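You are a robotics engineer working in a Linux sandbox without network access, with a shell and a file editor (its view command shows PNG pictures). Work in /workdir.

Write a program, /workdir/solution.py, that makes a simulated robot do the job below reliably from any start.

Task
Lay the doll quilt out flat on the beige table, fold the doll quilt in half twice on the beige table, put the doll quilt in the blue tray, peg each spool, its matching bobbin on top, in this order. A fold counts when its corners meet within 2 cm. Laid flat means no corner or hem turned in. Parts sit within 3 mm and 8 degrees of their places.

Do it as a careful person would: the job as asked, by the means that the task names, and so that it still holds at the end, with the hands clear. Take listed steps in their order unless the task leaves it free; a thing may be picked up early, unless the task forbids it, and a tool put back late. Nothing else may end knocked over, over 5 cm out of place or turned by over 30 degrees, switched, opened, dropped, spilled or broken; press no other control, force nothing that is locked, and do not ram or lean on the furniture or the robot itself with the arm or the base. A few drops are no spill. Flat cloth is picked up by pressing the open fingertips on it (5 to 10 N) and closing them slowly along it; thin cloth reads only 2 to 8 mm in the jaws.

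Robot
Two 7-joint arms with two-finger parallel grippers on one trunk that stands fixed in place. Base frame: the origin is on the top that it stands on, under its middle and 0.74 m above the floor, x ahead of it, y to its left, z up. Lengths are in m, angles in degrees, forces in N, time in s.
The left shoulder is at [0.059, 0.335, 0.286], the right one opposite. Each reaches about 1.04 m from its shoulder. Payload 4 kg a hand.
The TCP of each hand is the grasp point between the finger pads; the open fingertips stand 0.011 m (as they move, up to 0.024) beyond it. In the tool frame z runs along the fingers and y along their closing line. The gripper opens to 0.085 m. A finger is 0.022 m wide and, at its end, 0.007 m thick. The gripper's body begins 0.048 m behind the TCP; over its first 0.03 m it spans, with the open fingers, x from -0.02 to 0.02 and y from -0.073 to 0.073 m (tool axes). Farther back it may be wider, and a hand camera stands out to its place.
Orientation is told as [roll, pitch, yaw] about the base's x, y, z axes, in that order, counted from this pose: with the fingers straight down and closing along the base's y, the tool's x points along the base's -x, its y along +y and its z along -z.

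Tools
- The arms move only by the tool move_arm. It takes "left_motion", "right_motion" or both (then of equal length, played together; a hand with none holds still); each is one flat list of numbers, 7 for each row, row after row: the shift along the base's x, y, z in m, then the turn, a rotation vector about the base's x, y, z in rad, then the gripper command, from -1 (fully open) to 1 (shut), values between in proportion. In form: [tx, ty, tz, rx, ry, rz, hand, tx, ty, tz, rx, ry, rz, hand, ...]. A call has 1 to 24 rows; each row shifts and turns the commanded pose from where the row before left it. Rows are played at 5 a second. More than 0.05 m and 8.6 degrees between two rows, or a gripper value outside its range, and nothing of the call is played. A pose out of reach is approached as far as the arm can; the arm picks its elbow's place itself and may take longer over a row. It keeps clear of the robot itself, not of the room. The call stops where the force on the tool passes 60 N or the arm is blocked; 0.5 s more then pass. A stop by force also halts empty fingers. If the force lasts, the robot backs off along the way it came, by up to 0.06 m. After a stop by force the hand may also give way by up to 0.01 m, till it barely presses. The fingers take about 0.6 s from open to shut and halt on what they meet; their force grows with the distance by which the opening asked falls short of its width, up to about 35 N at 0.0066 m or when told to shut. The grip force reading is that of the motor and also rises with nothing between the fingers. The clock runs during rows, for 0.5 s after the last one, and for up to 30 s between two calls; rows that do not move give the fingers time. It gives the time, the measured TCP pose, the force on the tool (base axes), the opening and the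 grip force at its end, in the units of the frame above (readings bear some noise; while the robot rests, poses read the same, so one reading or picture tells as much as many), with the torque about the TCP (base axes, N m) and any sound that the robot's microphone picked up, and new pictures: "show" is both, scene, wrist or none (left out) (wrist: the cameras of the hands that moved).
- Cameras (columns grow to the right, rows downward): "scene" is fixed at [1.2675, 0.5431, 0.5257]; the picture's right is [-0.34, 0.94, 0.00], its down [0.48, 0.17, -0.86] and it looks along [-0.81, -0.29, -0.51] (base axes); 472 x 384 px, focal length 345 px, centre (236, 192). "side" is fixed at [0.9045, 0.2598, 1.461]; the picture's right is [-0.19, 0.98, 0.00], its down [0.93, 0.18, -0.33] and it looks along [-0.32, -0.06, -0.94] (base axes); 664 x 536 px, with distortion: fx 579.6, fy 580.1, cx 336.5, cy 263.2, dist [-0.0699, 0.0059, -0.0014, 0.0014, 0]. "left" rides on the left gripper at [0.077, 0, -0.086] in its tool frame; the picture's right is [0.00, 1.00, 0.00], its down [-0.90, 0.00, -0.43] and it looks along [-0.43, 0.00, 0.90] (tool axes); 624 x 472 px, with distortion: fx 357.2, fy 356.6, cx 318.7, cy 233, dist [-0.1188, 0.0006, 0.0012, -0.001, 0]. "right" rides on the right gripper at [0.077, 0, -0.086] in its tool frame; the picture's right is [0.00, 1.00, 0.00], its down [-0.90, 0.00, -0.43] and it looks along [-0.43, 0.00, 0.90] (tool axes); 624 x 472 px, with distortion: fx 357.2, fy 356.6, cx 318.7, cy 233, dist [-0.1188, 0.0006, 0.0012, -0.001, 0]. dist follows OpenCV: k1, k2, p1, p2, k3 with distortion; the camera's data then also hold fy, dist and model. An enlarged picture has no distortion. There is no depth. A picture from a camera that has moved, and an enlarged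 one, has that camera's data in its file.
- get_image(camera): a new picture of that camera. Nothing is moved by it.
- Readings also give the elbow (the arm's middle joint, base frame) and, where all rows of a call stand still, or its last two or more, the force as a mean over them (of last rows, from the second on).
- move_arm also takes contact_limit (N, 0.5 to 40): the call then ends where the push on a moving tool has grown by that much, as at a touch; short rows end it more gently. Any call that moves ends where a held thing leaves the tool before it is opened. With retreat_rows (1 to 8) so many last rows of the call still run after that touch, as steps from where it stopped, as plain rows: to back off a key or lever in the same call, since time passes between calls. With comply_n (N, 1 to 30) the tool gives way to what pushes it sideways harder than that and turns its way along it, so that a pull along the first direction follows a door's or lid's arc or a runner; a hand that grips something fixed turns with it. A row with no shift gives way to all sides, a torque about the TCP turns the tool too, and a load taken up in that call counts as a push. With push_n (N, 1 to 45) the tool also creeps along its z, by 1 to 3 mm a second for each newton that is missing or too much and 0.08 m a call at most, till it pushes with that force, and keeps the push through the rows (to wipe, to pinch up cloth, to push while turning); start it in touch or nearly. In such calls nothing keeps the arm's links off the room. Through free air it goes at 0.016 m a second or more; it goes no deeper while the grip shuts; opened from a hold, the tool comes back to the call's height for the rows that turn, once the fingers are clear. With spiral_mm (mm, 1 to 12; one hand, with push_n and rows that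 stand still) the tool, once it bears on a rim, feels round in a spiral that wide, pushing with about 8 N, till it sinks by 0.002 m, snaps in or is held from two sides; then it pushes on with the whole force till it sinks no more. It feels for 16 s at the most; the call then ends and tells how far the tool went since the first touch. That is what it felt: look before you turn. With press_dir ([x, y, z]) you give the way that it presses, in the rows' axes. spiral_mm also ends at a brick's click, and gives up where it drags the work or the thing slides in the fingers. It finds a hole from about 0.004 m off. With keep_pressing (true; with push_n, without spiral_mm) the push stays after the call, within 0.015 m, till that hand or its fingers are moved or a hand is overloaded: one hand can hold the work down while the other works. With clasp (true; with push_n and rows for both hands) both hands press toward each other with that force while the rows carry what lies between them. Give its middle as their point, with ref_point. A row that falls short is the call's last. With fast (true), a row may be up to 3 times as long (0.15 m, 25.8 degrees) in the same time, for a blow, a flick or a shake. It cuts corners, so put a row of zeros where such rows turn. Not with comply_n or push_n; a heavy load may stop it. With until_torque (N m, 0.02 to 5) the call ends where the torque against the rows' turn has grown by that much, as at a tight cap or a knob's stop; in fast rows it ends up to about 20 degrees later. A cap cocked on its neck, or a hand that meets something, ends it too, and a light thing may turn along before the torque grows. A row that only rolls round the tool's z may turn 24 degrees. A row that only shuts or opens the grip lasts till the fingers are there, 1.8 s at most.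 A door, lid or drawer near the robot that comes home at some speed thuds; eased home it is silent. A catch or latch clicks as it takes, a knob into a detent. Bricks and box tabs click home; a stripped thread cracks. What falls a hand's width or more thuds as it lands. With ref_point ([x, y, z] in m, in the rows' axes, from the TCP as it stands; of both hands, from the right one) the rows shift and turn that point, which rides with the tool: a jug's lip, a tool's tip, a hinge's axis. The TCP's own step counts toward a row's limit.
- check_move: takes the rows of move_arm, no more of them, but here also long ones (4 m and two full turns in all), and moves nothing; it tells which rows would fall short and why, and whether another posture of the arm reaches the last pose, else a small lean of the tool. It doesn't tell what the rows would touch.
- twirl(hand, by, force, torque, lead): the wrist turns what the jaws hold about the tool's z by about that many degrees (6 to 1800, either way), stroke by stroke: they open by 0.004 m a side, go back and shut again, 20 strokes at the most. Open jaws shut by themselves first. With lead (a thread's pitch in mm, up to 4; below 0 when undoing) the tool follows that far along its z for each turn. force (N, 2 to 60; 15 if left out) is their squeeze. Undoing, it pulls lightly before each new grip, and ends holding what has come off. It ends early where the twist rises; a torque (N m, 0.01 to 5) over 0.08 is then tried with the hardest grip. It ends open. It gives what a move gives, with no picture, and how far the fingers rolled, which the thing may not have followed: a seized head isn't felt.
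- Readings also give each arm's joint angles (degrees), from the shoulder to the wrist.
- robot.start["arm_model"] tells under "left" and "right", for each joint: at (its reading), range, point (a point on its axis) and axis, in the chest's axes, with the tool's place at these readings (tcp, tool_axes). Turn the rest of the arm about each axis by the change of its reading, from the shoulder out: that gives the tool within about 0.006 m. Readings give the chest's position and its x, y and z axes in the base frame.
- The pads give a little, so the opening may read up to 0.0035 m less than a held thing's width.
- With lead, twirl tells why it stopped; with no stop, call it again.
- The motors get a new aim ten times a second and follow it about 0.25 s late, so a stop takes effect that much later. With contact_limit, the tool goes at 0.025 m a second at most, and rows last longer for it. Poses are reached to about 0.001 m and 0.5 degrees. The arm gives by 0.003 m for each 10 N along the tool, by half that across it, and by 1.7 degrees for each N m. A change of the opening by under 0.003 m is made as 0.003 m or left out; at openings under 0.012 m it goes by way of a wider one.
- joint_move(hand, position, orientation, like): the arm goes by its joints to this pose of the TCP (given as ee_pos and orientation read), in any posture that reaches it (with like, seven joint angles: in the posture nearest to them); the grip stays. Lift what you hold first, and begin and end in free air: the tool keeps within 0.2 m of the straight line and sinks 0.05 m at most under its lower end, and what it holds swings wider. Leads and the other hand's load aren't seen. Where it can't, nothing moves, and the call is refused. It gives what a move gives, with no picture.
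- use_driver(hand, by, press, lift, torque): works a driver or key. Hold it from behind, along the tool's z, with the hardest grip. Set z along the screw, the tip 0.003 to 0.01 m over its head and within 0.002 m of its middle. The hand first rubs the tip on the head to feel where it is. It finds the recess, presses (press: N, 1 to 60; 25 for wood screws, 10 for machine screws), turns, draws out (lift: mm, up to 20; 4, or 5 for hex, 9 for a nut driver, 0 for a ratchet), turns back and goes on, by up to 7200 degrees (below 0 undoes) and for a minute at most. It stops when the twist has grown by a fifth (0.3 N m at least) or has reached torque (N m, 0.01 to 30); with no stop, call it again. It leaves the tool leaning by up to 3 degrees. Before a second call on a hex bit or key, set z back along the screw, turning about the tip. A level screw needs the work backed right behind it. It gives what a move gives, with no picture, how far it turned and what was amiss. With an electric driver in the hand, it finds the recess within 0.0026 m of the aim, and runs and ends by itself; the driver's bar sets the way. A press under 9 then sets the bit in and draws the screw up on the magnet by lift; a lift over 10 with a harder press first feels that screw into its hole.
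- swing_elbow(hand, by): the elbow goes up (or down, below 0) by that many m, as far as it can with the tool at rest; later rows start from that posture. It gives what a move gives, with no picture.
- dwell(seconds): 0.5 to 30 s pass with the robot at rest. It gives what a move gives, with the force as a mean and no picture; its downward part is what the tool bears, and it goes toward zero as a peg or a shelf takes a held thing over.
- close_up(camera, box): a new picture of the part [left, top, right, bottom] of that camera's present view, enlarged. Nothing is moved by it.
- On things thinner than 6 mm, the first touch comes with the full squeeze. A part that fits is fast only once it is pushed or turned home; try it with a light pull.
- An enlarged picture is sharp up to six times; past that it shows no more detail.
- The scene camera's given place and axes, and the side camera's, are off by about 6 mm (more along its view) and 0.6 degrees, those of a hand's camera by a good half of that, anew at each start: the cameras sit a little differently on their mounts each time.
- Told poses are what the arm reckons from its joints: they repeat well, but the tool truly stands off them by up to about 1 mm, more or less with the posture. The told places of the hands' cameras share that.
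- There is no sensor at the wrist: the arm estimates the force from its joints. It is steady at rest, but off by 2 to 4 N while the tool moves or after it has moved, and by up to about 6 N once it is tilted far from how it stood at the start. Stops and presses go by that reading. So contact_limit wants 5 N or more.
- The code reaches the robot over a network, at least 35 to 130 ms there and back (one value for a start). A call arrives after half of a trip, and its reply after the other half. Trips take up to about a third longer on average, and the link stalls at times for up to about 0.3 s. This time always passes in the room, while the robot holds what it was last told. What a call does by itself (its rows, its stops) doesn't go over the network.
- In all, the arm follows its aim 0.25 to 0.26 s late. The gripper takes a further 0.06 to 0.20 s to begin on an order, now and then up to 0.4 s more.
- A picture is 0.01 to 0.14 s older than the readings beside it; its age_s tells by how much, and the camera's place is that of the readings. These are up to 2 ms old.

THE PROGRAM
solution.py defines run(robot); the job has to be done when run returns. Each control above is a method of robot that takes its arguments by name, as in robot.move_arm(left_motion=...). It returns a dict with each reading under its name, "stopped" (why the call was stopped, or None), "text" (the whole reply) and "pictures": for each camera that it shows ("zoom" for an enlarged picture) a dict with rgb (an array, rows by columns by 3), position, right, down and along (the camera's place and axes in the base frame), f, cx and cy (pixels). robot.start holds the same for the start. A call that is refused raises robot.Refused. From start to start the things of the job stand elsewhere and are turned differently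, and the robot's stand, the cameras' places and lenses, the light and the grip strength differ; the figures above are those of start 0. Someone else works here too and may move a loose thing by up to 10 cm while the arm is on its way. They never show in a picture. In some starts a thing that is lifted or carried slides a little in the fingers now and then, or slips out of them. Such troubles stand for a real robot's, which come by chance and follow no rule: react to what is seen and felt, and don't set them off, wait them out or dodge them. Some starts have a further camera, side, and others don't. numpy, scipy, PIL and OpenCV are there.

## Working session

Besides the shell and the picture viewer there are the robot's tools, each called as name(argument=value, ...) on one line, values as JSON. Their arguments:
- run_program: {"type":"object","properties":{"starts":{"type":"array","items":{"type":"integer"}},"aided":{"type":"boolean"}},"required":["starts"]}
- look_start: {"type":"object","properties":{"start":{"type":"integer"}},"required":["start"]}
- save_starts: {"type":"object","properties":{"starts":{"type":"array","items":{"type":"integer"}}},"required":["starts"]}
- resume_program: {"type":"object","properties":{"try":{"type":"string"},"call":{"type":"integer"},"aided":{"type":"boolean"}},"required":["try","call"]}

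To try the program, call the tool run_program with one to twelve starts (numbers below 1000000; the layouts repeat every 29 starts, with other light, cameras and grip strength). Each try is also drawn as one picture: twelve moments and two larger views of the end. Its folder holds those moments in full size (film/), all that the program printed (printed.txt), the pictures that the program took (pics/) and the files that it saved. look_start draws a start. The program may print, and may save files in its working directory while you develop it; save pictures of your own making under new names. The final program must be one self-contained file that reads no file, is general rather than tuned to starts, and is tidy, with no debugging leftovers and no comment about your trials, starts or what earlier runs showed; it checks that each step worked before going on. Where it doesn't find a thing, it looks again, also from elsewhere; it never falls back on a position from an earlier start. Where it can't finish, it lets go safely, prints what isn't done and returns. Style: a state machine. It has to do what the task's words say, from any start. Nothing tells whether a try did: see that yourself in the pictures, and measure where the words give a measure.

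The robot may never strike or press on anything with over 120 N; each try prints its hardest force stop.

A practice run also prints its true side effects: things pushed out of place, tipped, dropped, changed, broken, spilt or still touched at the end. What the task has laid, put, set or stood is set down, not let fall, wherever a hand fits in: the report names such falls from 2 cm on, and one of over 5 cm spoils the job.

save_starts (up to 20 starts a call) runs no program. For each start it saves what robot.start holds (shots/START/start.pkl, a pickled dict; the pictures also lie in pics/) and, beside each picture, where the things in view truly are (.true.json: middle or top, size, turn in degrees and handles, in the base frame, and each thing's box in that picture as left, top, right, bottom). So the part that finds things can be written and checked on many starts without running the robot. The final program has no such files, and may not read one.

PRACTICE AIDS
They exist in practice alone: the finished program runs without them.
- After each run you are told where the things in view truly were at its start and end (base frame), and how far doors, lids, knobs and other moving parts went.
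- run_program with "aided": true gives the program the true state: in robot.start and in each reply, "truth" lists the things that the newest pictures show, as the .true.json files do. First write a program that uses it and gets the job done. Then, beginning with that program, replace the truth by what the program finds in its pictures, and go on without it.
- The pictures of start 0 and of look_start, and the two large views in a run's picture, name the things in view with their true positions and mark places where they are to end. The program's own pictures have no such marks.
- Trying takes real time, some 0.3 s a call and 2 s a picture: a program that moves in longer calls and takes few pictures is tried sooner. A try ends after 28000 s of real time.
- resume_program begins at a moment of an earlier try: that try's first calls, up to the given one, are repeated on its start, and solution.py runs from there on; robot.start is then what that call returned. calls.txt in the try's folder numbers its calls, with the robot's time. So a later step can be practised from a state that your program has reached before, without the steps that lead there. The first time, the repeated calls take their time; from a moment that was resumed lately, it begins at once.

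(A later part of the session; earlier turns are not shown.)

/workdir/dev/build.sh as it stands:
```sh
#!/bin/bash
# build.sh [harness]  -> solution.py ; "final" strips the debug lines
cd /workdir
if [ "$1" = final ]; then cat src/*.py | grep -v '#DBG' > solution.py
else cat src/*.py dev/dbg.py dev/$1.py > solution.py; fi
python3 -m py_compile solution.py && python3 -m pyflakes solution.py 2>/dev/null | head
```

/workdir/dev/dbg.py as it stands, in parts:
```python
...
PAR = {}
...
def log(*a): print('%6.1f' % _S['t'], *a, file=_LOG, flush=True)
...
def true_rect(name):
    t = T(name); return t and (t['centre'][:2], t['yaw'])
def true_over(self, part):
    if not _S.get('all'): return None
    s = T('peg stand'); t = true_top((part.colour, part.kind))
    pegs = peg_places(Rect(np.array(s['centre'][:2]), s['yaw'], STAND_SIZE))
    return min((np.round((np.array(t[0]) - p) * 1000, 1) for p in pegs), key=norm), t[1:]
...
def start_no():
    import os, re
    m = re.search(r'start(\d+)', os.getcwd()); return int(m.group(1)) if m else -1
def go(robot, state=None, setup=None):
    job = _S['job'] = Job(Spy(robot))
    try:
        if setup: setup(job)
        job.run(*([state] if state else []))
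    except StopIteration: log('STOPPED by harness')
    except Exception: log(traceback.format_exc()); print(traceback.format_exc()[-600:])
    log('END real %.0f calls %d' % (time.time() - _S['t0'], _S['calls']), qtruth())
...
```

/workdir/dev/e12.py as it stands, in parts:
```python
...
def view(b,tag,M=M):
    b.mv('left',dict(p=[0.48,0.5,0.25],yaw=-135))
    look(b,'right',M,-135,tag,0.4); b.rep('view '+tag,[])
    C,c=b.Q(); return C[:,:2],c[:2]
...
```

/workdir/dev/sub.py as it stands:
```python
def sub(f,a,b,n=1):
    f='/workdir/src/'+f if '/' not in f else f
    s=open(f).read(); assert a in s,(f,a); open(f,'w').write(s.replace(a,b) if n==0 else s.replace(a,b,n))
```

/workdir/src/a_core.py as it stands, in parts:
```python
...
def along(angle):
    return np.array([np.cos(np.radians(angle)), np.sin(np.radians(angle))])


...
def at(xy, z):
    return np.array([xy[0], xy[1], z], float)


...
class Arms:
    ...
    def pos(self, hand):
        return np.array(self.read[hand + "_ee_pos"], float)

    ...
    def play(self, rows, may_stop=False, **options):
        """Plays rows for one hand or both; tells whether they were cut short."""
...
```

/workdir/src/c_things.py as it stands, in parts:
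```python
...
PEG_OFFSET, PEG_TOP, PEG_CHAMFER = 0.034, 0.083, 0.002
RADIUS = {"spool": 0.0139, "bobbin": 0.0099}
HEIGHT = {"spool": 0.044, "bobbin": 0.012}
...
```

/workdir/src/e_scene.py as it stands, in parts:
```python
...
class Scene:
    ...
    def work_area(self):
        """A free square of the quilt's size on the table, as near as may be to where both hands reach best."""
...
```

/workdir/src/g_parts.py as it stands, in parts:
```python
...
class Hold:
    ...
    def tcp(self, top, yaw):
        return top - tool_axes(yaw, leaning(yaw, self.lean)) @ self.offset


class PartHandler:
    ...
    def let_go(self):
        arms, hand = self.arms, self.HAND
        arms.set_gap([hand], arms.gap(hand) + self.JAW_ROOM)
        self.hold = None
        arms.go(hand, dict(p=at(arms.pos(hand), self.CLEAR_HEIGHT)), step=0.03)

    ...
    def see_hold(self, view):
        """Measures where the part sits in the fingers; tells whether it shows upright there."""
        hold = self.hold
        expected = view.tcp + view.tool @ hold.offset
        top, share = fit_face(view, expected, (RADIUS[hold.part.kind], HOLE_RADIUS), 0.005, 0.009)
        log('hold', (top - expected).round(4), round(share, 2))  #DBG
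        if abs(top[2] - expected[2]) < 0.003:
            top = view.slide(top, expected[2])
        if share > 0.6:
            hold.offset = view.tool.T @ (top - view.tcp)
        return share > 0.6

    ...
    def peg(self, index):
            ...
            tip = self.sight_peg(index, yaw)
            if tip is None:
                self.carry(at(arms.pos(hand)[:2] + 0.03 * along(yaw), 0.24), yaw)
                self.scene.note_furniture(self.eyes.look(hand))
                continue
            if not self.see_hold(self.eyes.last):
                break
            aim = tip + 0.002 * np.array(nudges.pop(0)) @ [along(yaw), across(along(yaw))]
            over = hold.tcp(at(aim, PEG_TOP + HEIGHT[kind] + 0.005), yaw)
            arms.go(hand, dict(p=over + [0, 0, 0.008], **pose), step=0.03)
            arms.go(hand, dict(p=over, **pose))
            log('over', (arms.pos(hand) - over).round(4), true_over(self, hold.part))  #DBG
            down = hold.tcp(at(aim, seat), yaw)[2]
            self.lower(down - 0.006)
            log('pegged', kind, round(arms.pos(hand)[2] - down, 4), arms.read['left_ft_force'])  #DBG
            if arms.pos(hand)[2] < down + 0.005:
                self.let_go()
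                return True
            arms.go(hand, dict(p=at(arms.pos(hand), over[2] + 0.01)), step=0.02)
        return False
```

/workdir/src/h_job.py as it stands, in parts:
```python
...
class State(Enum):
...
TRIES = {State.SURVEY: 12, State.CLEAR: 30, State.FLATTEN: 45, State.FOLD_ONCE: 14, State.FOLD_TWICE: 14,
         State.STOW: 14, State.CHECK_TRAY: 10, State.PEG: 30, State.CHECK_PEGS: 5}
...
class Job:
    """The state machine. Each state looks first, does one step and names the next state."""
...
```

```bash
cd /workdir && for s in 21 8 0; do echo "#### $s"; grep -v 'pic v\|mount\|stand \[\|board \[\|tray \[\|== ' runs/047_start$s/log.txt | cut -c1-170 | grep -v 'part Part' | head -64; done; grep -B1 'hold \[' runs/047_start23/log.txt | grep pic; grep -B2 'hold \[' runs/047_start23/log.txt | grep pic
```

```text
#### 21
  13.7 area 0.43742640687119283 -0.18242640687119285 45.0
  21.1 locate ('teal', 'spool') [0.7791 0.1362 0.0439] 0.0 [None, None] ([0.779, 0.136], [0.0, 0.044], 0)
  21.1 pose [-1.79950e+01  1.34921e+02  1.50000e+01  1.30000e-02]
  24.2 pregrasp [array([0.0002, 0.0003, 0.    ])]
  28.9 closed 0.0281 [-0.0007 -0.0001 -0.0006] [ 0.0048 -0.     -0.0109]
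  28.9 pose [-2.1000e+01  2.3171e+02  1.5000e+01  9.2000e-02]
  40.5 area 0.43742640687119283 -0.18242640687119285 45.0
  45.7 locate ('teal', 'bobbin') [0.6027 0.0988 0.0118] 0.0001 [None, None] ([0.603, 0.099], [0.0, 0.012], 0)
  45.7 pose [-3.60000e+01  1.56923e+02  0.00000e+00  9.20000e-02]
  48.0 pregrasp [array([ 0.0005, -0.0002,  0.    ])]
  53.4 closed 0.0193 [-0.0001 -0.0011  0.0007] [-0.0004 -0.      0.0143]
  53.4 pose [-3.6000e+01  2.3134e+02  0.0000e+00  6.5000e-02]
  62.8 area 0.43742640687119283 -0.18242640687119285 45.0
  68.4 locate ('orange', 'spool') [0.779  0.2892 0.0524] 0.0002 [None, None] ([0.779, 0.289], [0.008, 0.052], 0)
  68.4 pose [-2.60000e+01  1.76751e+02  1.00000e+01  1.00000e-02]
  70.8 pregrasp [array([ 0.0002, -0.0002, -0.    ])]
  76.2 closed 0.0275 [0.0011 0.0008 0.0004] [ 0.0017  0.     -0.0106]
  82.6 hold [ 0.0021 -0.0003  0.0036] 1.0
  84.5 over [-0.0006  0.0005  0.0003] (array([-2.4,  0.9]), ([0.084, 0.129], 1))
  88.2 pegged spool 0.0036 [0.0, 1.8, 0.2]
  94.4 locate ('orange', 'bobbin') [0.7878 0.2213 0.0217] 0.0 [None, None] ([0.787, 0.221], [0.008, 0.02], 0)
  94.4 pose [-1.51520e+01  1.71507e+02  1.00000e+01  4.00000e-03]
  96.6 pregrasp [array([-0.0003, -0.    , -0.    ])]
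 101.2 closed 0.0203 [ 0.0002 -0.0004 -0.0006] [-0.0006 -0.      0.0147]
 104.3 spool rim [0.6152 0.2796 0.065 ] 1.0
 104.3 hold [0.0012 0.0001 0.0021] 0.92
 106.2 over [-0.0006  0.0001 -0.0003] (array([0.8, 1.4]), ([0.088, 0.1], 0))
 107.5 pegged bobbin 0.0169 [-1.9, 1.6, 0.8]
 109.7 spool rim [0.6152 0.2796 0.065 ] 1.0
 109.7 hold [ 0.0011 -0.0001  0.0026] 0.89
 111.6 over [-0.0007  0.0007  0.0001] (array([0.8, 1.4]), ([0.088, 0.1], 0))
 113.0 pegged bobbin 0.0167 [-0.7, 0.9, 0.7]
 115.1 spool rim [0.615  0.2796 0.065 ] 1.0
 115.1 hold [0.0011 0.0002 0.0023] 0.92
 117.1 over [-0.0003  0.0005  0.0001] (array([-1.2,  1.4]), ([0.089, 0.1], 0))
 119.0 pegged bobbin -0.0003 [0.8, 1.9, 1.8]
 127.2 locate ('teal', 'spool') [0.3612 0.7093 0.0444] 0.0001 [None, None] ([0.361, 0.709], [0.0, 0.044], 0)
 127.2 pose [-3.60000e+01  2.31547e+02  0.00000e+00  8.20000e-02]
 130.1 pregrasp []
 130.1 MISHAP the teal spool isn't under the hand
 133.4 locate ('teal', 'spool') [0.3612 0.7089 0.0444] 0.0001 [None, None] ([0.361, 0.709], [0.0, 0.044], 0)
 133.4 pose [-3.60000e+01  2.31521e+02  0.00000e+00  8.10000e-02]
 135.6 pregrasp []
 135.6 MISHAP the teal spool isn't under the hand
 139.5 locate ('teal', 'spool') [0.361  0.7092 0.0435] 0.0001 [None, None] ([0.361, 0.709], [0.0, 0.044], 0)
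 139.5 pose [-3.6000e+01  2.3156e+02  0.0000e+00  8.1000e-02]
 142.4 pregrasp []
 142.4 MISHAP the teal spool isn't under the hand
 145.5 locate ('teal', 'spool') [0.361  0.7089 0.0444] 0.0 [None, None] ([0.361, 0.709], [0.0, 0.044], 0)
 145.5 pose [-3.60000e+01  2.31541e+02  0.00000e+00  8.10000e-02]
 147.6 pregrasp []
 147.6 MISHAP the teal spool isn't under the hand
 151.5 locate ('teal', 'spool') [0.3608 0.7091 0.0441] 0.0001 [None, None] ([0.361, 0.709], [0.0, 0.044], 0)
 151.5 pose [-3.6000e+01  2.3157e+02  0.0000e+00  8.1000e-02]
 154.4 pregrasp []
 154.4 MISHAP the teal spool isn't under the hand
 158.3 locate ('teal', 'spool') [0.3612 0.7091 0.0454] 0.0001 [None, None] ([0.361, 0.709], [0.0, 0.044], 0)
 158.3 pose [-3.60000e+01  2.31534e+02  0.00000e+00  8.20000e-02]
 160.4 pregrasp []
 160.4 MISHAP the teal spool isn't under the hand
 163.7 locate ('teal', 'spool') [0.3611 0.7092 0.0454] 0.0003 [None, None] ([0.361, 0.709], [0.0, 0.044], 0)
 163.7 pose [-3.60000e+01  2.31546e+02  0.00000e+00  8.20000e-02]
 165.8 pregrasp []
 165.8 MISHAP the teal spool isn't under the hand
#### 8
  13.5 area 0.4224264068711928 -0.18242640687119285 45.0
  21.7 locate ('teal', 'bobbin') [0.6397 0.0731 0.0116] 0.0003 [None, None] ([0.64, 0.072], [0.0, 0.012], 0)
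  21.7 pose [-3.60000e+01  1.56095e+02  0.00000e+00  8.00000e-02]
  25.3 pregrasp [array([ 0.0003, -0.0012,  0.    ])]
  28.9 closed 0.0196 [-0.0008  0.0003 -0.0007] [ 0.0009 -0.      0.0129]
  28.9 pose [-3.6000e+01  2.3171e+02  0.0000e+00  1.1300e-01]
  39.3 area 0.4224264068711928 -0.18242640687119285 45.0
  44.1 locate ('orange', 'spool') [0.7777 0.297  0.0552] 0.0003 [None, None] ([0.778, 0.298], [0.008, 0.052], 0)
  44.1 pose [-3.10000e+01  1.77366e+02  5.00000e+00  1.10000e-02]
  46.6 pregrasp [array([ 0.0007,  0.0008, -0.    ])]
  51.3 closed 0.0275 [-0.0004  0.0001 -0.0005] [ 0.0018  0.     -0.0114]
  54.2 hold [-0.      0.0003  0.    ] 0.86
  56.3 over [0.0003 0.0002 0.0016] (array([-0.6,  2. ]), ([0.089, 0.134], 1))
  57.5 pegged spool 0.0604 [0.4, 0.4, 0.6]
  59.6 hold [ 0.0001 -0.0002  0.    ] 0.86
  61.7 over [-0.0006 -0.0002  0.001 ] (array([-2.6,  1. ]), ([0.089, 0.133], 0))
  65.6 pegged spool 0.0 [0.0, 0.9, 0.3]
  70.9 locate ('orange', 'bobbin') [0.7866 0.2295 0.0165] 0.0004 [None, None] ([0.787, 0.23], [0.008, 0.02], 0)
  70.9 pose [-1.52360e+01  1.72127e+02  1.00000e+01  4.00000e-03]
  73.1 pregrasp [array([ 0.    ,  0.0002, -0.    ])]
  76.9 closed 0.0204 [ 0.0002 -0.0001  0.0006] [-0.0008 -0.      0.0159]
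  79.9 spool rim [0.6223 0.3272 0.065 ] 1.0
  79.9 hold [0.001  0.0001 0.0008] 0.86
  81.8 over [ 0.0007 -0.0001  0.0008] (array([0.7, 1.5]), ([0.089, 0.1], 0))
  83.1 pegged bobbin 0.0169 [-0.1, 0.2, -1.4]
  85.2 spool rim [0.6216 0.3276 0.065 ] 1.0
  85.2 hold [0.0012 0.0003 0.0036] 0.86
  87.1 over [-0.0001  0.0004  0.0005] (array([-2.3,  1.5]), ([0.084, 0.098], 6))
  88.2 pegged bobbin 0.0219 [-0.1, 0.1, 1.0]
  90.4 spool rim [0.6217 0.3273 0.065 ] 1.0
  90.4 hold [ 0.0014 -0.0002  0.0013] 0.86
  92.4 over [0.0002 0.0005 0.0004] (array([-4.3,  1.5]), ([0.083, 0.098], 6))
  93.4 pegged bobbin 0.0222 [0.0, -0.5, -0.1]
  95.5 spool rim [0.6219 0.3275 0.065 ] 1.0
  95.5 hold [0.0004 0.0001 0.0015] 0.86
  97.4 over [-0.0004  0.0001  0.    ] (array([-0.3,  1.5]), ([0.083, 0.097], 5))
  99.2 pegged bobbin 0.0034 [-0.2, -0.1, -0.1]
 104.2 locate ('teal', 'spool') [0.7324 0.194  0.0509] 0.0001 [None, None] ([0.733, 0.193], [0.008, 0.052], 0)
 104.2 pose [-3.60000e+01  1.68565e+02  0.00000e+00  1.20000e-02]
 106.8 pregrasp [array([ 0.008 ,  0.0068, -0.    ])]
 106.8 MISHAP the teal spool isn't under the hand
 109.7 MISHAP the teal spool isn't where it was
 116.9 locate ('teal', 'spool') [0.7733 0.2378 0.0497] 0.0002 [None, None] ([0.774, 0.237], [0.008, 0.052], 0)
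 116.9 pose [-3.10000e+01  1.72634e+02  5.00000e+00  1.10000e-02]
 119.2 pregrasp [array([ 0.0008, -0.0012, -0.    ])]
 123.9 closed 0.0269 [-0.0001  0.0004 -0.0002] [ 0.0015  0.     -0.0111]
 126.7 hold [-0.0005  0.0002  0.0031] 0.86
 128.8 over [ 0.0003 -0.0001  0.0005] (array([-0.7,  0.5]), ([0.088, 0.132], 0))
 132.5 pegged spool 0.0005 [-0.5, 0.2, 0.4]
 139.6 locate ('teal', 'bobbin') [ 0.3568  0.7126 -0.0037] 0.0001 [None, None] ([0.36, 0.712], [0.0, 0.012], 0)
 139.6 MISHAP the teal bobbin moved
 157.3    ELBOW v 0.226 [0.4032, 0.5175, 0.3309] [24.6, -5.3, 43.7, 109.9, 15.4, 54.8, -32.2]
 160.7    STOP stopped in row 8 (left hand): the force on the tool passed its limit at 60 N (the readings are from after the stop); the commanded pose is now the mea
 160.7 MISHAP stopped in row 8 (left hand): the force on the tool passed its limit at 60 N (the readings are from after the stop); the commanded pose is now the measured 
 179.0    ELBOW v 0.260 [0.4036, 0.517, 0.3312] [52.8, -10.6, 66.0, 109.5, 23.6, 58.3, -40.2]
 182.8    ELBOW v 0.264 [0.3497, 0.647, 0.2233] [78.5, -14.0, 115.5, 122.8, 39.0, 32.1, -42.2]
 182.8    STOP stopped in row 7 (left hand): the arm was blocked (upper arm on something outside); the commanded pose is now the measured one
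 182.8 MISHAP stopped in row 7 (left hand): the arm was blocked (upper arm on something outside); the commanded pose is now the measured one
 200.4    ELBOW v 0.270 [0.4555, 0.3483, 0.3313] [115.3, -39.2, 70.0, 103.0, 50.0, 86.8, -62.0]
 200.4    STOP stopped in row 14 (left hand): the arm was blocked (forearm on something outside); the commanded pose is now the measured one
 200.4 MISHAP stopped in row 14 (left hand): the arm was blocked (forearm on something outside); the commanded pose is now the measured one
 202.4    ELBOW v 0.274 [0.4715, 0.3878, 0.3116] [115.3, -41.8, 76.7, 99.8, 50.6, 87.1, -63.2]
 202.4    STOP stopped in row 4 (left hand): the arm was blocked (forearm on something outside); the commanded pose is now the measured one
 202.4 END real 292 calls 133 Q [(807, -86, 1), (719, -182, 5), (668, 15, 1), (832, 81, 2)] open 0.29 top 0.072 pair 176 all 285
#### 0
  13.5 area 0.4224264068711928 -0.18242640687119285 45.0
  21.3 locate ('teal', 'spool') [0.627  0.1674 0.0408] 0.0002 [None, None] ([0.627, 0.167], [0.0, 0.044], 0)
  21.3 pose [-3.60000e+01  1.63997e+02  0.00000e+00  3.10000e-02]
  25.4 pregrasp [array([0.0007, 0.0005, 0.    ])]
  31.2 closed 0.0275 [-0.0004  0.0002 -0.0008] [ 0.0005  0.     -0.0118]
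  31.2 pose [-3.6000e+01  2.3171e+02  0.0000e+00  8.7000e-02]
  33.2    STOP stopped in row 8 (left hand): the held thing left the tool; the commanded pose is now the measured one
  33.2 MISHAP the teal spool isn't in the hand
  36.1    released gaps [0.0399, 0.0853] Fz [-0.7, 1.5] Q [(755, -49, 3), (709, -114, 1), (682, 83, 1), (792, 89, 1)] open 0.26 top 0.066 pair 110 all 219
  36.1 area 0.4224264068711928 -0.18242640687119285 45.0
  43.4 locate ('teal', 'spool') [0.5995 0.2437 0.0355] 0.0008 [111.80140686035156, 110.5560474395752] ([0.6, 0.243], [-0.004, 0.031], 90)
  43.4 pose [-3.29110e+01  2.01801e+02  0.00000e+00  2.30000e-02]
  50.4 closed 0.0441 [ 0.0003 -0.0004 -0.0001] [-0.0001 -0.     -0.0023]
  50.4 pose [-3.6000e+01  2.3171e+02  0.0000e+00  7.7000e-02]
  60.3 area 0.4224264068711928 -0.18242640687119285 45.0
  66.1 locate ('orange', 'spool') [0.7741 0.2849 0.0526] 0.0004 [None, None] ([0.774, 0.284], [0.008, 0.052], 0)
  66.1 pose [-3.1000e+01  1.7639e+02  5.0000e+00  1.1000e-02]
  69.4 pregrasp [array([-0.0001, -0.0003, -0.    ])]
  74.4 closed 0.0279 [-0.0006 -0.0002 -0.0017] [ 0.0021 -0.     -0.0126]
  77.0 hold [0.0004 0.0002 0.0008] 0.89
  79.3 over [ 0.0007 -0.0006 -0.0005] (array([ 0.6, -0.1]), ([0.087, 0.132], 1))
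  83.3 pegged spool 0.0003 [-1.6, 0.8, 1.0]
  89.0 locate ('orange', 'bobbin') [0.7854 0.217  0.0195] 0.0 [None, None] ([0.785, 0.217], [0.008, 0.02], 0)
  89.0 pose [-1.52890e+01  1.71149e+02  1.00000e+01  4.00000e-03]
  91.3 pregrasp [array([-0.0001,  0.    , -0.    ])]
  96.0 closed 0.0204 [-0.0004  0.0001  0.    ] [-0.0001  0.      0.0154]
  98.9 spool rim [0.6821 0.338  0.065 ] 1.0
  98.9 hold [0.0009 0.0006 0.0031] 0.89
 100.9 over [0.0004 0.0001 0.0008] (array([-0.4,  0.9]), ([0.086, 0.098], 0))
 102.8 pegged bobbin 0.0027 [-2.8, 0.0, 1.5]
 110.1 locate ('teal', 'spool') [0.3586 0.709  0.032 ] 0.0002 [141.34019088745117, 141.34019470214844] ([0.359, 0.709], [-0.004, 0.031], 90)
 110.1 pose [-3.5957e+01  2.3134e+02  0.0000e+00  7.8000e-02]
 116.8 closed 0.0441 [ 0.0001 -0.      0.0003] [-0.0001 -0.     -0.0019]
 116.8 pose [-3.60000e+01  5.16038e+02  0.00000e+00  1.43000e-01]
 129.3 locate ('teal', 'spool') [0.4207 0.1703 0.0387] 0.0 [66.03751373291016, 66.03751373291016] ([0.42, 0.169], [-0.004, 0.031], 90)
 131.9 MISHAP the teal spool isn't where it was
 143.1 locate ('teal', 'spool') [0.4208 0.1703 0.0404] 0.0001 [64.98310089111328, 66.80140686035156] ([0.42, 0.169], [-0.004, 0.031], 90)
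 143.1 pose [-3.58860e+01  1.54983e+02  0.00000e+00  1.43000e-01]
 150.7 closed 0.0441 [-0.0002 -0.0002  0.0002] [ 0.0001 -0.     -0.002 ]
 150.7 pose [-3.60000e+01  5.13435e+02  0.00000e+00  1.43000e-01]
 160.7 locate ('teal', 'spool') [0.5008 0.1114 0.0401] 0.0005 [63.43495178222656, 63.434959411621094] ([0.501, 0.11], [-0.004, 0.031], 90)
 164.0 locate ('teal', 'spool') [0.5008 0.1113 0.0397] 0.0002 [63.43506622314453, 63.43495178222656] ([0.501, 0.11], [-0.004, 0.031], 90)
 164.0 pose [2.81260e+01 2.43435e+02 5.50000e+01 6.70000e-02]
 172.9 closed 0.0279 [ 0.0002 -0.0001  0.0002] [ 0.0098 -0.      0.0082]
 185.9 locate ('teal', 'spool') [0.5039 0.1169 0.0425] 0.0 [None, None] ([0.503, 0.116], [0.0, 0.044], 0)
 185.9 pose [-3.60000e+01  1.54362e+02  0.00000e+00  1.44000e-01]
 188.9 pregrasp [array([ 0.0003, -0.0008,  0.    ])]
 193.9 closed 0.0269 [ 0.0007 -0.0003  0.0001] [-0.0008  0.     -0.0109]
 198.1 hold [0.0002 0.0003 0.0005] 0.83
 200.4 over [0.0009 0.0005 0.0009] (array([0.4, 1.1]), ([0.089, 0.133], 0))
 204.2 pegged spool -0.0 [-1.1, 0.3, 1.4]
 210.3 locate ('teal', 'bobbin') [0.8853 0.3378 0.0083] 0.0003 [None, None] ([0.885, 0.338], [0.0, 0.012], 0)
 210.3 pose [-9.99300e+00  1.90538e+02  2.50000e+01  9.00000e-03]
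 212.2 pregrasp [array([-0.0007,  0.0002,  0.    ])]
 215.8 closed 0.0204 [-0.0006  0.0007 -0.0007] [-0.0009  0.      0.0165]
 218.8 spool rim [0.7051 0.4017 0.065 ] 1.0
 218.8 hold [0.0004 0.0004 0.0008] 0.97
 221.1 over [-0.0003 -0.0003 -0.0003] (array([-0.6,  0.1]), ([0.088, 0.1], 1))
 223.2 pegged bobbin 0.0001 [-2.4, -0.8, 1.9]
 229.2 END real 335 calls 151 Q [(755, -49, 3), (709, -114, 1), (682, 83, 1), (792, 89, 1)] open 0.26 top 0.066 pair 110 all 219
  51.1    pic v010_left
 132.7    pic v025_left
 152.4    pic v029_left
 172.5    pic v033_left
 192.2    pic v037_left
 212.3    pic v041_left
 232.1    pic v045_left
  51.1    pic v010_left
  72.7    pic v014_left
  77.9    pic v015_left
  83.2    pic v016_left
  88.4    pic v017_left
 110.5    pic v021_left
 132.7    pic v025_left
 152.4    pic v029_left
 172.5    pic v033_left
 192.2    pic v037_left
 212.3    pic v041_left
 232.1    pic v045_left
```

```bash
cd /workdir && grep -B1 'pregrasp \[\]' runs/047_start21/log.txt | head -2; grep -B4 'teal bobbin moved' runs/047_start8/log.txt | cut -c1-100; grep -B3 "isn't where" runs/047_start0/log.txt | cut -c1-100; cat dev/mont.py; python3 dev/mont.py view/m.png 3 520 393 runs/047_start21/v028_left.png runs/047_start23/v025_left.png runs/047_start23/v029_left.png runs/047_start23/v014_left.png runs/047_start23/v010_left.png runs/047_start8/v030_left.png
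```

```text
 130.1    pic v024_left
 130.1 pregrasp []
 135.2 == PEG  real 207 calls 103 j3 [1.5, 67.0] elbow v -0.012
 138.5    pic v029_left
 139.6    pic v030_left
 139.6 locate ('teal', 'bobbin') [ 0.3568  0.7126 -0.0037] 0.0001 [None, None] ([0.36, 0.712], [0.0,
 139.6 MISHAP the teal bobbin moved
 129.3 locate ('teal', 'spool') [0.4207 0.1703 0.0387] 0.0 [66.03751373291016, 66.03751373291016] ([
 130.6    pic v022_left
 131.9    pic v023_left
 131.9 MISHAP the teal spool isn't where it was
import sys,cv2,numpy as np
def mont(ims,cols,w,h,labels=None):
    rows=(len(ims)+cols-1)//cols
    M=np.zeros((rows*h,cols*w,3),np.uint8)
    for i,im in enumerate(ims):
        s=min(w/im.shape[1],h/im.shape[0])
        im=cv2.resize(im,None,fx=s,fy=s,interpolation=cv2.INTER_AREA if s<1 else cv2.INTER_CUBIC)[:h,:w].copy()
        if labels: cv2.putText(im,str(labels[i]),(3,16),0,0.55,(0,0,255),2)
        M[(i//cols)*h:(i//cols)*h+im.shape[0],(i%cols)*w:(i%cols)*w+im.shape[1]]=im
    return M
if __name__=='__main__':
    out,cols,w,h=sys.argv[1],int(sys.argv[2]),int(sys.argv[3]),int(sys.argv[4])
    import os
    if os.path.exists(out): os.remove(out)
    fs=[f for f in sys.argv[5:] if os.path.exists(f)]
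    cv2.imwrite(out,mont([cv2.imread(f) for f in fs],cols,w,h,[f.replace('shots/','').replace('/pics/',' ').replace('.png','')[-24:] for f in fs]))
```

View /workdir/view/m.png

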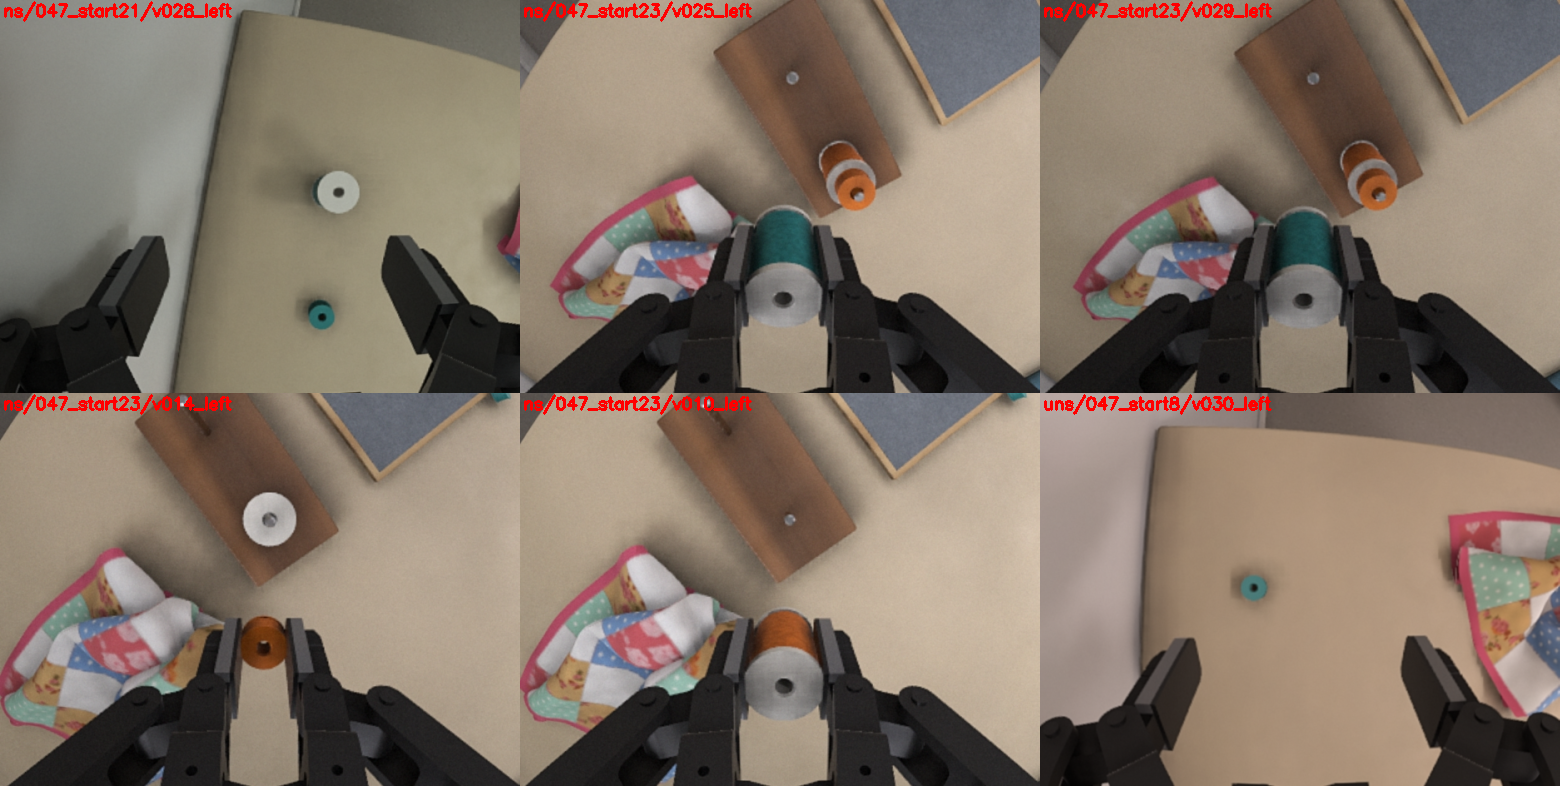

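```bash
cd /workdir && python3 - <<'E'
exec(open('dev/sub.py').read())
sub('src/g_parts.py',"""            over = hold.tcp(at(aim, PEG_TOP""","""            if PAR.get('miss'): aim = aim + PAR['miss']()  #DBG
            over = hold.tcp(at(aim, PEG_TOP""")
sub('src/g_parts.py',"""            if arms.pos(hand)[2] < down + 0.005:
                self.let_go()""","""            if arms.pos(hand)[2] > down + 0.005:
                p0 = arms.pos(hand)  #DBG
                arms.play({hand: [[0, 0, 0, 0, 0, 0, 1]]}, may_stop=True, push_n=8, spiral_mm=7, press_dir=[0, 0, -1])
                log('spiral', (arms.pos(hand) - p0).round(4), round(arms.pos(hand)[2] - down, 4), true_over(self, hold.part), true_rect('peg stand'), arms.read['stopped'], arms.read['text'][:260].replace('\\n', ' '))  #DBG
            if arms.pos(hand)[2] < down + 0.005:
                self.let_go()""")
sub('src/g_parts.py',"""        if share > 0.6:
            hold.offset = view.tool.T @ (top - view.tcp)
        return share > 0.6""","""        if share > 0.4:
            hold.offset = view.tool.T @ (top - view.tcp)
        return share > 0.4""")
sub('src/c_things.py','"bobbin": 0.0099','"bobbin": 0.0101')
E
cat > dev/r_p3.py <<'E'

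def run(robot):
    TRIES.update({State.PEG: 6, State.CLEAR: 8})
    def clear(self):
        self.cloth.area = self.scene.work_area(); return State.PEG
    Job.clear = clear
    rng = np.random.default_rng(start_no())
    def miss():
        m = 0.003 * along(rng.uniform(0, 360)); log('MISS', m.round(4)); return m
    PAR['miss'] = miss
    go(robot)
E
dev/build.sh r_p3
```

```text
(no output)
```

run_program(starts=[1,3,4,5], aided=true)

```text
start 1: the program ran to its end; ended at 131 s after 82 calls; force stops 0; side effects: none; picture: runs/048_start1/film.png
truly, at the start (base frame, m): doll quilt middle [0.49, 0.496, 0.022], its own corners [[0.538, 0.517, 0.001], [0.542, 0.433, 0.001], [0.38, 0.54, 0.001], [0.505, 0.637, 0.002]], 27% lying open; beige table top [0.172, 0.082, 0.0], turned 45.0 degrees; basket top [0.22, -0.191, 0.004], turned 35.0 degrees; peg stand middle [0.665, 0.346, 0.042], turned 39.0 degrees; teal quilting spool middle [0.917, 0.311, 0.022], turned 156.0 degrees; teal bobbin middle [0.698, 0.194, 0.014], turned 106.0 degrees; orange quilting spool middle [0.767, 0.275, 0.03], turned 52.0 degrees; orange bobbin middle [0.783, 0.209, 0.014], turned 52.0 degrees; blue tray middle [0.22, -0.191, 0.02], turned 35.0 degrees
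truly, at the end (base frame, m): doll quilt middle [0.49, 0.496, 0.022], its own corners [[0.538, 0.517, 0.001], [0.542, 0.433, 0.001], [0.38, 0.54, 0.001], [0.505, 0.637, 0.002]], 27% lying open; beige table top [0.172, 0.082, 0.0], turned 45.0 degrees; basket top [0.22, -0.191, 0.004], turned 35.0 degrees; peg stand middle [0.66, 0.347, 0.042], turned 36.0 degrees; teal quilting spool middle [0.688, 0.366, 0.043], turned -169.0 degrees; teal bobbin middle [0.688, 0.366, 0.071], turned 120.0 degrees; orange quilting spool middle [0.633, 0.326, 0.043], turned 62.0 degrees; orange bobbin middle [0.633, 0.326, 0.071], turned 62.0 degrees; blue tray middle [0.22, -0.191, 0.02], turned 35.0 degrees
peg the spools and bobbins: the orange spool isn't under the hand

start 3: the program ran to its end; ended at 120 s after 76 calls; force stops 0; side effects: none; picture: runs/048_start3/film.png
truly, at the start (base frame, m): doll quilt middle [0.556, 0.447, 0.018], its own corners [[0.602, 0.45, 0.001], [0.617, 0.371, 0.001], [0.421, 0.398, 0.001], [0.503, 0.602, 0.001]], 33% lying open; beige table top [0.172, 0.082, 0.0], turned 45.0 degrees; basket top [0.268, -0.142, 0.004], turned 47.0 degrees; peg stand middle [0.683, 0.322, 0.042], turned 47.0 degrees; teal quilting spool middle [0.73, 0.183, 0.03], turned 53.0 degrees; teal bobbin middle [0.792, 0.423, 0.006], turned -108.0 degrees; orange quilting spool middle [0.779, 0.28, 0.03], turned 44.0 degrees; orange bobbin middle [0.786, 0.212, 0.014], turned 44.0 degrees; blue tray middle [0.268, -0.142, 0.02], turned 47.0 degrees
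truly, at the end (base frame, m): doll quilt middle [0.556, 0.447, 0.018], its own corners [[0.602, 0.45, 0.001], [0.617, 0.371, 0.001], [0.421, 0.398, 0.001], [0.503, 0.602, 0.001]], 33% lying open; beige table top [0.172, 0.082, 0.0], turned 45.0 degrees; basket top [0.268, -0.142, 0.004], turned 47.0 degrees; peg stand middle [0.68, 0.32, 0.042], turned 45.0 degrees; teal quilting spool middle [0.704, 0.344, 0.043], turned 68.0 degrees; teal bobbin middle [0.704, 0.344, 0.071], turned -113.0 degrees; orange quilting spool middle [0.655, 0.296, 0.043], turned 44.0 degrees; orange bobbin middle [0.655, 0.296, 0.071], turned 50.0 degrees; blue tray middle [0.268, -0.142, 0.02], turned 47.0 degrees

start 4: the program ran to its end; ended at 134 s after 80 calls; force stops 0; side effects: none; picture: runs/048_start4/film.png
truly, at the start (base frame, m): doll quilt middle [0.54, 0.442, 0.02], its own corners [[0.581, 0.455, 0.001], [0.582, 0.329, 0.001], [0.417, 0.462, 0.004], [0.532, 0.6, 0.001]], 31% lying open; beige table top [0.172, 0.082, 0.0], turned 45.0 degrees; basket top [0.224, -0.158, 0.004], turned 43.0 degrees; peg stand middle [0.658, 0.334, 0.042], turned 38.0 degrees; teal quilting spool middle [0.842, 0.289, 0.03], turned -169.0 degrees; teal bobbin middle [0.632, 0.051, 0.006], turned 83.0 degrees; orange quilting spool middle [0.773, 0.288, 0.03], turned 44.0 degrees; orange bobbin middle [0.781, 0.22, 0.014], turned 44.0 degrees; blue tray middle [0.224, -0.158, 0.02], turned 43.0 degrees
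truly, at the end (base frame, m): doll quilt middle [0.54, 0.442, 0.02], its own corners [[0.581, 0.455, 0.001], [0.582, 0.329, 0.001], [0.417, 0.462, 0.004], [0.532, 0.6, 0.001]], 31% lying open; beige table top [0.172, 0.082, 0.0], turned 45.0 degrees; basket top [0.224, -0.158, 0.004], turned 43.0 degrees; peg stand middle [0.656, 0.335, 0.042], turned 37.0 degrees; teal quilting spool middle [0.683, 0.356, 0.043], turned -154.0 degrees; teal bobbin middle [0.683, 0.355, 0.071], turned 111.0 degrees; orange quilting spool middle [0.629, 0.314, 0.043], turned 45.0 degrees; orange bobbin middle [0.629, 0.314, 0.071], turned 53.0 degrees; blue tray middle [0.224, -0.158, 0.02], turned 43.0 degrees

start 5: the program ran to its end; ended at 144 s after 77 calls; force stops 0; side effects: none; picture: runs/048_start5/film.png
truly, at the start (base frame, m): doll quilt middle [0.518, 0.475, 0.017], its own corners [[0.559, 0.481, 0.001], [0.547, 0.397, 0.001], [0.402, 0.548, 0.001], [0.576, 0.619, 0.002]], 29% lying open; beige table top [0.172, 0.082, 0.0], turned 45.0 degrees; basket top [0.269, -0.157, 0.004], turned 45.0 degrees; peg stand middle [0.685, 0.319, 0.042], turned 40.0 degrees; teal quilting spool middle [0.717, 0.188, 0.03], turned 56.0 degrees; teal bobbin middle [0.655, 0.472, 0.006], turned 141.0 degrees; orange quilting spool middle [0.776, 0.282, 0.03], turned 45.0 degrees; orange bobbin middle [0.784, 0.214, 0.014], turned 45.0 degrees; blue tray middle [0.269, -0.157, 0.02], turned 45.0 degrees
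truly, at the end (base frame, m): doll quilt middle [0.518, 0.475, 0.017], its own corners [[0.559, 0.481, 0.001], [0.547, 0.397, 0.001], [0.402, 0.548, 0.001], [0.576, 0.619, 0.002]], 29% lying open; beige table top [0.172, 0.082, 0.0], turned 45.0 degrees; basket top [0.269, -0.157, 0.004], turned 45.0 degrees; peg stand middle [0.684, 0.315, 0.042], turned 41.0 degrees; teal quilting spool middle [0.709, 0.337, 0.043], turned 70.0 degrees; teal bobbin middle [0.709, 0.338, 0.071], turned 128.0 degrees; orange quilting spool middle [0.658, 0.293, 0.043], turned 47.0 degrees; orange bobbin middle [0.658, 0.293, 0.071], turned 54.0 degrees; blue tray middle [0.269, -0.157, 0.02], turned 45.0 degrees
```

```bash
cd /workdir && for d in runs/048*; do echo "#### $d"; grep 'MISS\|hold \[\|over \[\|pegged\|spiral\|MISHAP' $d/log.txt | cut -c1-330 | head -26; done
```

```text
#### runs/048_start1
  25.5 MISHAP the orange spool isn't under the hand
  39.3 hold [-0.0001  0.0004  0.0005] 0.67
  39.3 MISS [-0.003  -0.0002]
  41.4 over [-0.0006  0.0002 -0.0001] (array([-2.6, -0.6]), ([0.088, 0.132], 0))
  45.1 pegged spool 0.0001 [-1.1, 2.3, 1.6]
  61.1 hold [ 0.0014 -0.0004  0.0018] 0.86
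  61.1 MISS [ 0.0029 -0.0009]
  63.2 over [ 0.0002  0.0002 -0.0001] (array([ 3.5, -0. ]), ([0.088, 0.1], 0))
  64.4 pegged bobbin 0.018 [0.1, 1.9, 0.9]
  70.9 spiral [-0.005   0.0019 -0.018 ] 0.0 (array([0.2, 1. ]), ([0.065, 0.077], 0)) ([0.662, 0.344], 34.0) stopped in row 1 (left hand): it sank and bears again, or is held from two sides; the commanded pose is now the measured one time_s: 70.9 left_ee_pos: [0.631, 0.325, 0.0915] left_orientation: [-0.2, 10.0, 179.5] left_ft_fo
  86.3 hold [0.001  0.0008 0.0018] 1.0
  86.3 MISS [0.0019 0.0024]
  88.4 over [ 0.0005 -0.0011  0.0009] (array([1.8, 2. ]), ([0.089, 0.133], 0))
  89.7 pegged spool 0.0605 [-0.2, 1.0, 2.2]
  96.9 spiral [-0.002   0.0001 -0.0609] -0.0004 (array([0.1, 0.5]), ([0.021, 0.065], 0)) ([0.661, 0.345], 35.0) stopped in row 1 (left hand): it sank and bears again, or is held from two sides; the commanded pose is now the measured one time_s: 96.9 left_ee_pos: [0.6864, 0.3617, 0.0534] left_orientation: [-0.1, 30.5, -146.6] lef
 111.9 hold [0.0015 0.0003 0.0018] 0.83
 111.9 MISS [ 0.0028 -0.001 ]
 114.0 over [ 0.0003  0.     -0.0006] (array([ 4.1, -1.5]), ([0.087, 0.099], 1))
 115.3 pegged bobbin 0.0179 [-0.9, 1.3, -0.7]
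 124.4 spiral [-0.0056  0.0026 -0.0179] -0.0 (array([ 0.5, -1. ]), ([0.065, 0.077], 1)) ([0.66, 0.347], 36.0) stopped in row 1 (left hand): it sank and bears again, or is held from two sides; the commanded pose is now the measured one time_s: 124.4 left_ee_pos: [0.6874, 0.3655, 0.0902] left_orientation: [0.3, 0.3, -176.6] left_f
#### runs/048_start3
  32.2 hold [ 0.001  -0.0004  0.0018] 0.89
  32.2 MISS [0.0026 0.0015]
  34.2 over [-0.0009 -0.0004  0.0004] (array([2.2, 1.9]), ([0.088, 0.133], 0))
  35.3 pegged spool 0.0616 [1.0, 0.8, 0.3]
  44.4 spiral [-0.0036 -0.0012 -0.062 ] -0.0004 (array([1., 0.]), ([0.021, 0.065], 0)) ([0.682, 0.322], 45.0) stopped in row 1 (left hand): it sank and bears again, or is held from two sides; the commanded pose is now the measured one time_s: 44.4 left_ee_pos: [0.6567, 0.298, 0.0524] left_orientation: [-0.2, 10.0, 176.6] left_ft
  58.7 hold [0.0014 0.0003 0.0031] 0.81
  58.7 MISS [0.0002 0.003 ]
  60.6 over [ 0.0001 -0.0003  0.0013] (array([0., 3.]), ([0.086, 0.098], 1))
  61.9 pegged bobbin 0.0206 [0.4, 1.2, -0.1]
  67.7 spiral [-0.0016 -0.0041 -0.0177] 0.0029 (array([ 0.5, -0.4]), ([0.065, 0.077], 0)) ([0.681, 0.32], 44.0) stopped in row 1 (left hand): it sank and bears again, or is held from two sides; the commanded pose is now the measured one time_s: 67.7 left_ee_pos: [0.6541, 0.2966, 0.0914] left_orientation: [-0.2, 10.4, 176.4] left
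  82.6 hold [ 0.0013 -0.0002  0.0023] 0.83
  82.6 MISS [ 0.0009 -0.0028]
  85.0 over [0.0001 0.0004 0.0003] (array([ 1.5, -1.6]), ([0.088, 0.132], 0))
  86.2 pegged spool 0.0619 [0.9, -0.1, 1.4]
  95.5 spiral [-0.003   0.004  -0.0621] -0.0002 (array([-0., -0.]), ([0.021, 0.065], 0)) ([0.681, 0.321], 45.0) stopped in row 1 (left hand): it sank and bears again, or is held from two sides; the commanded pose is now the measured one time_s: 95.5 left_ee_pos: [0.7048, 0.3455, 0.054] left_orientation: [0.2, -0.4, -178.4] left_
 109.5 hold [ 0.0009 -0.      0.0013] 0.92
 109.5 MISS [-0.0026 -0.0015]
 111.5 over [ 0.0006 -0.      0.0007] (array([-2., -1.]), ([0.089, 0.101], 0))
 113.3 pegged bobbin -0.0001 [-0.5, -0.1, 1.3]
#### runs/048_start4
  38.7 hold [0.001  0.0003 0.0021] 0.61
  38.7 MISS [ 0.0028 -0.0011]
  41.0 over [-0.0007 -0.0007 -0.0002] (array([ 3.8, -2.1]), ([0.088, 0.132], 1))
  42.3 pegged spool 0.0617 [0.8, -1.6, -1.4]
  51.5 spiral [-0.0047  0.0022 -0.0619] -0.0002 (array([-0.2, -0.1]), ([0.021, 0.065], 0)) ([0.658, 0.335], 38.0) stopped in row 1 (left hand): it sank and bears again, or is held from two sides; the commanded pose is now the measured one time_s: 51.5 left_ee_pos: [0.632, 0.3141, 0.0542] left_orientation: [0.0, 5.5, 178.2] left_
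  68.8 hold [ 0.     -0.0003  0.0013] 0.86
  68.8 MISS [-0.003  -0.0002]
  70.8 over [0.0001 0.0007 0.0003] (array([-2.2, -0.1]), ([0.089, 0.1], 0))
  72.8 pegged bobbin -0.0002 [-1.5, 0.3, -0.1]
  88.0 hold [0.0015 0.0003 0.0028] 1.0
  88.0 MISS [ 0.003  -0.0004]
  90.1 over [0.0004 0.0002 0.0011] (array([3.5, 0. ]), ([0.089, 0.133], 0))
  91.4 pegged spool 0.0619 [-0.1, 1.1, -1.7]
 100.5 spiral [-0.0051  0.0016 -0.062 ] -0.0001 (array([-0.2, -0.5]), ([0.021, 0.065], 0)) ([0.656, 0.334], 37.0) stopped in row 1 (left hand): it sank and bears again, or is held from two sides; the commanded pose is now the measured one time_s: 100.5 left_ee_pos: [0.682, 0.3543, 0.0528] left_orientation: [-0.1, 20.1, -167.7] l
 116.3 hold [ 0.0004 -0.0003  0.0008] 0.86
 116.3 MISS [0.0026 0.0015]
 118.7 over [ 0.0007 -0.0003  0.0004] (array([4.8, 0.5]), ([0.088, 0.1], 0))
 120.1 pegged bobbin 0.0179 [0.9, 1.2, -0.9]
 127.2 spiral [-0.0051  0.0004 -0.018 ] -0.0001 (array([-0.2, -0.5]), ([0.065, 0.077], 0)) ([0.656, 0.335], 37.0) stopped in row 1 (left hand): it sank and bears again, or is held from two sides; the commanded pose is now the measured one time_s: 127.2 left_ee_pos: [0.6831, 0.3558, 0.0895] left_orientation: [-0.1, 0.1, -177.5] l
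#### runs/048_start5
  34.7 hold [0.0005 0.0005 0.0005] 0.69
  34.7 MISS [ 0.001  -0.0028]
  37.1 over [ 0.0004  0.0005 -0.0005] (array([ 1. , -2.1]), ([0.088, 0.132], 0))
  38.4 pegged spool 0.0618 [-0.6, -0.3, -3.3]
  48.0 spiral [-0.004   0.0042 -0.0618] 0.0 (array([ 0.4, -0.6]), ([0.021, 0.065], 0)) ([0.683, 0.32], 39.0) stopped in row 1 (left hand): it sank and bears again, or is held from two sides; the commanded pose is now the measured one time_s: 48.0 left_ee_pos: [0.6559, 0.2988, 0.0536] left_orientation: [0.3, 4.8, 177.1] left_ft_f
  62.8 hold [-0.001   0.0004  0.0005] 0.83
  62.8 MISS [ 0.0011 -0.0028]
  64.9 over [ 0.0008 -0.      0.0018] (array([ 2.4, -3.6]), ([0.09, 0.102], 0))
  66.2 pegged bobbin 0.0178 [-1.5, -0.2, -1.1]
  73.0 spiral [-0.0033  0.0047 -0.0178] 0.0 (array([-0.6,  0.4]), ([0.065, 0.077], 0)) ([0.683, 0.321], 39.0) stopped in row 1 (left hand): it sank and bears again, or is held from two sides; the commanded pose is now the measured one time_s: 73.0 left_ee_pos: [0.6537, 0.3003, 0.0917] left_orientation: [0.0, 10.2, 176.8] left_ft
  88.5 hold [0.0001 0.0004 0.    ] 0.86
  88.5 MISS [-0.003  -0.0003]
  90.9 over [ 0.0002 -0.0002  0.0004] (array([-2.4, -0.4]), ([0.088, 0.132], 0))
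  92.1 pegged spool 0.0617 [-0.2, -0.1, -1.3]
 113.1 spiral [ 0.0034 -0.0059 -0.0619] -0.0002 (array([-0.7, -0.3]), ([0.021, 0.065], 0)) ([0.685, 0.314], 41.0) None time_s: 113.1 left_ee_pos: [0.7103, 0.3361, 0.054] left_orientation: [-0.1, 0.7, -178.8] left_ft_force: [2.2, 3.5, 4.8] left_mean force: [-0.77, -0.55, 4.57] left_moment: [0.14, 0.03, 0.2] left_finger_gap: 0.027
 128.4 hold [-0.0001  0.0004 -0.0005] 0.86
 128.4 MISS [-0.0007  0.0029]
 130.8 over [ 0.0002  0.0001 -0.0002] (array([-0.7,  2.7]), ([0.088, 0.1], 0))
 132.2 pegged bobbin 0.018 [0.9, 1.1, -2.8]
 136.7 spiral [-0.0009 -0.0014 -0.0181] -0.0001 (array([-0.7,  0.7]), ([0.065, 0.077], 0)) ([0.684, 0.315], 41.0) stopped in row 1 (left hand): it sank and bears again, or is held from two sides; the commanded pose is now the measured one time_s: 136.7 left_ee_pos: [0.7099, 0.3378, 0.0902] left_orientation: [0.2, 0.0, -178.8] le
```

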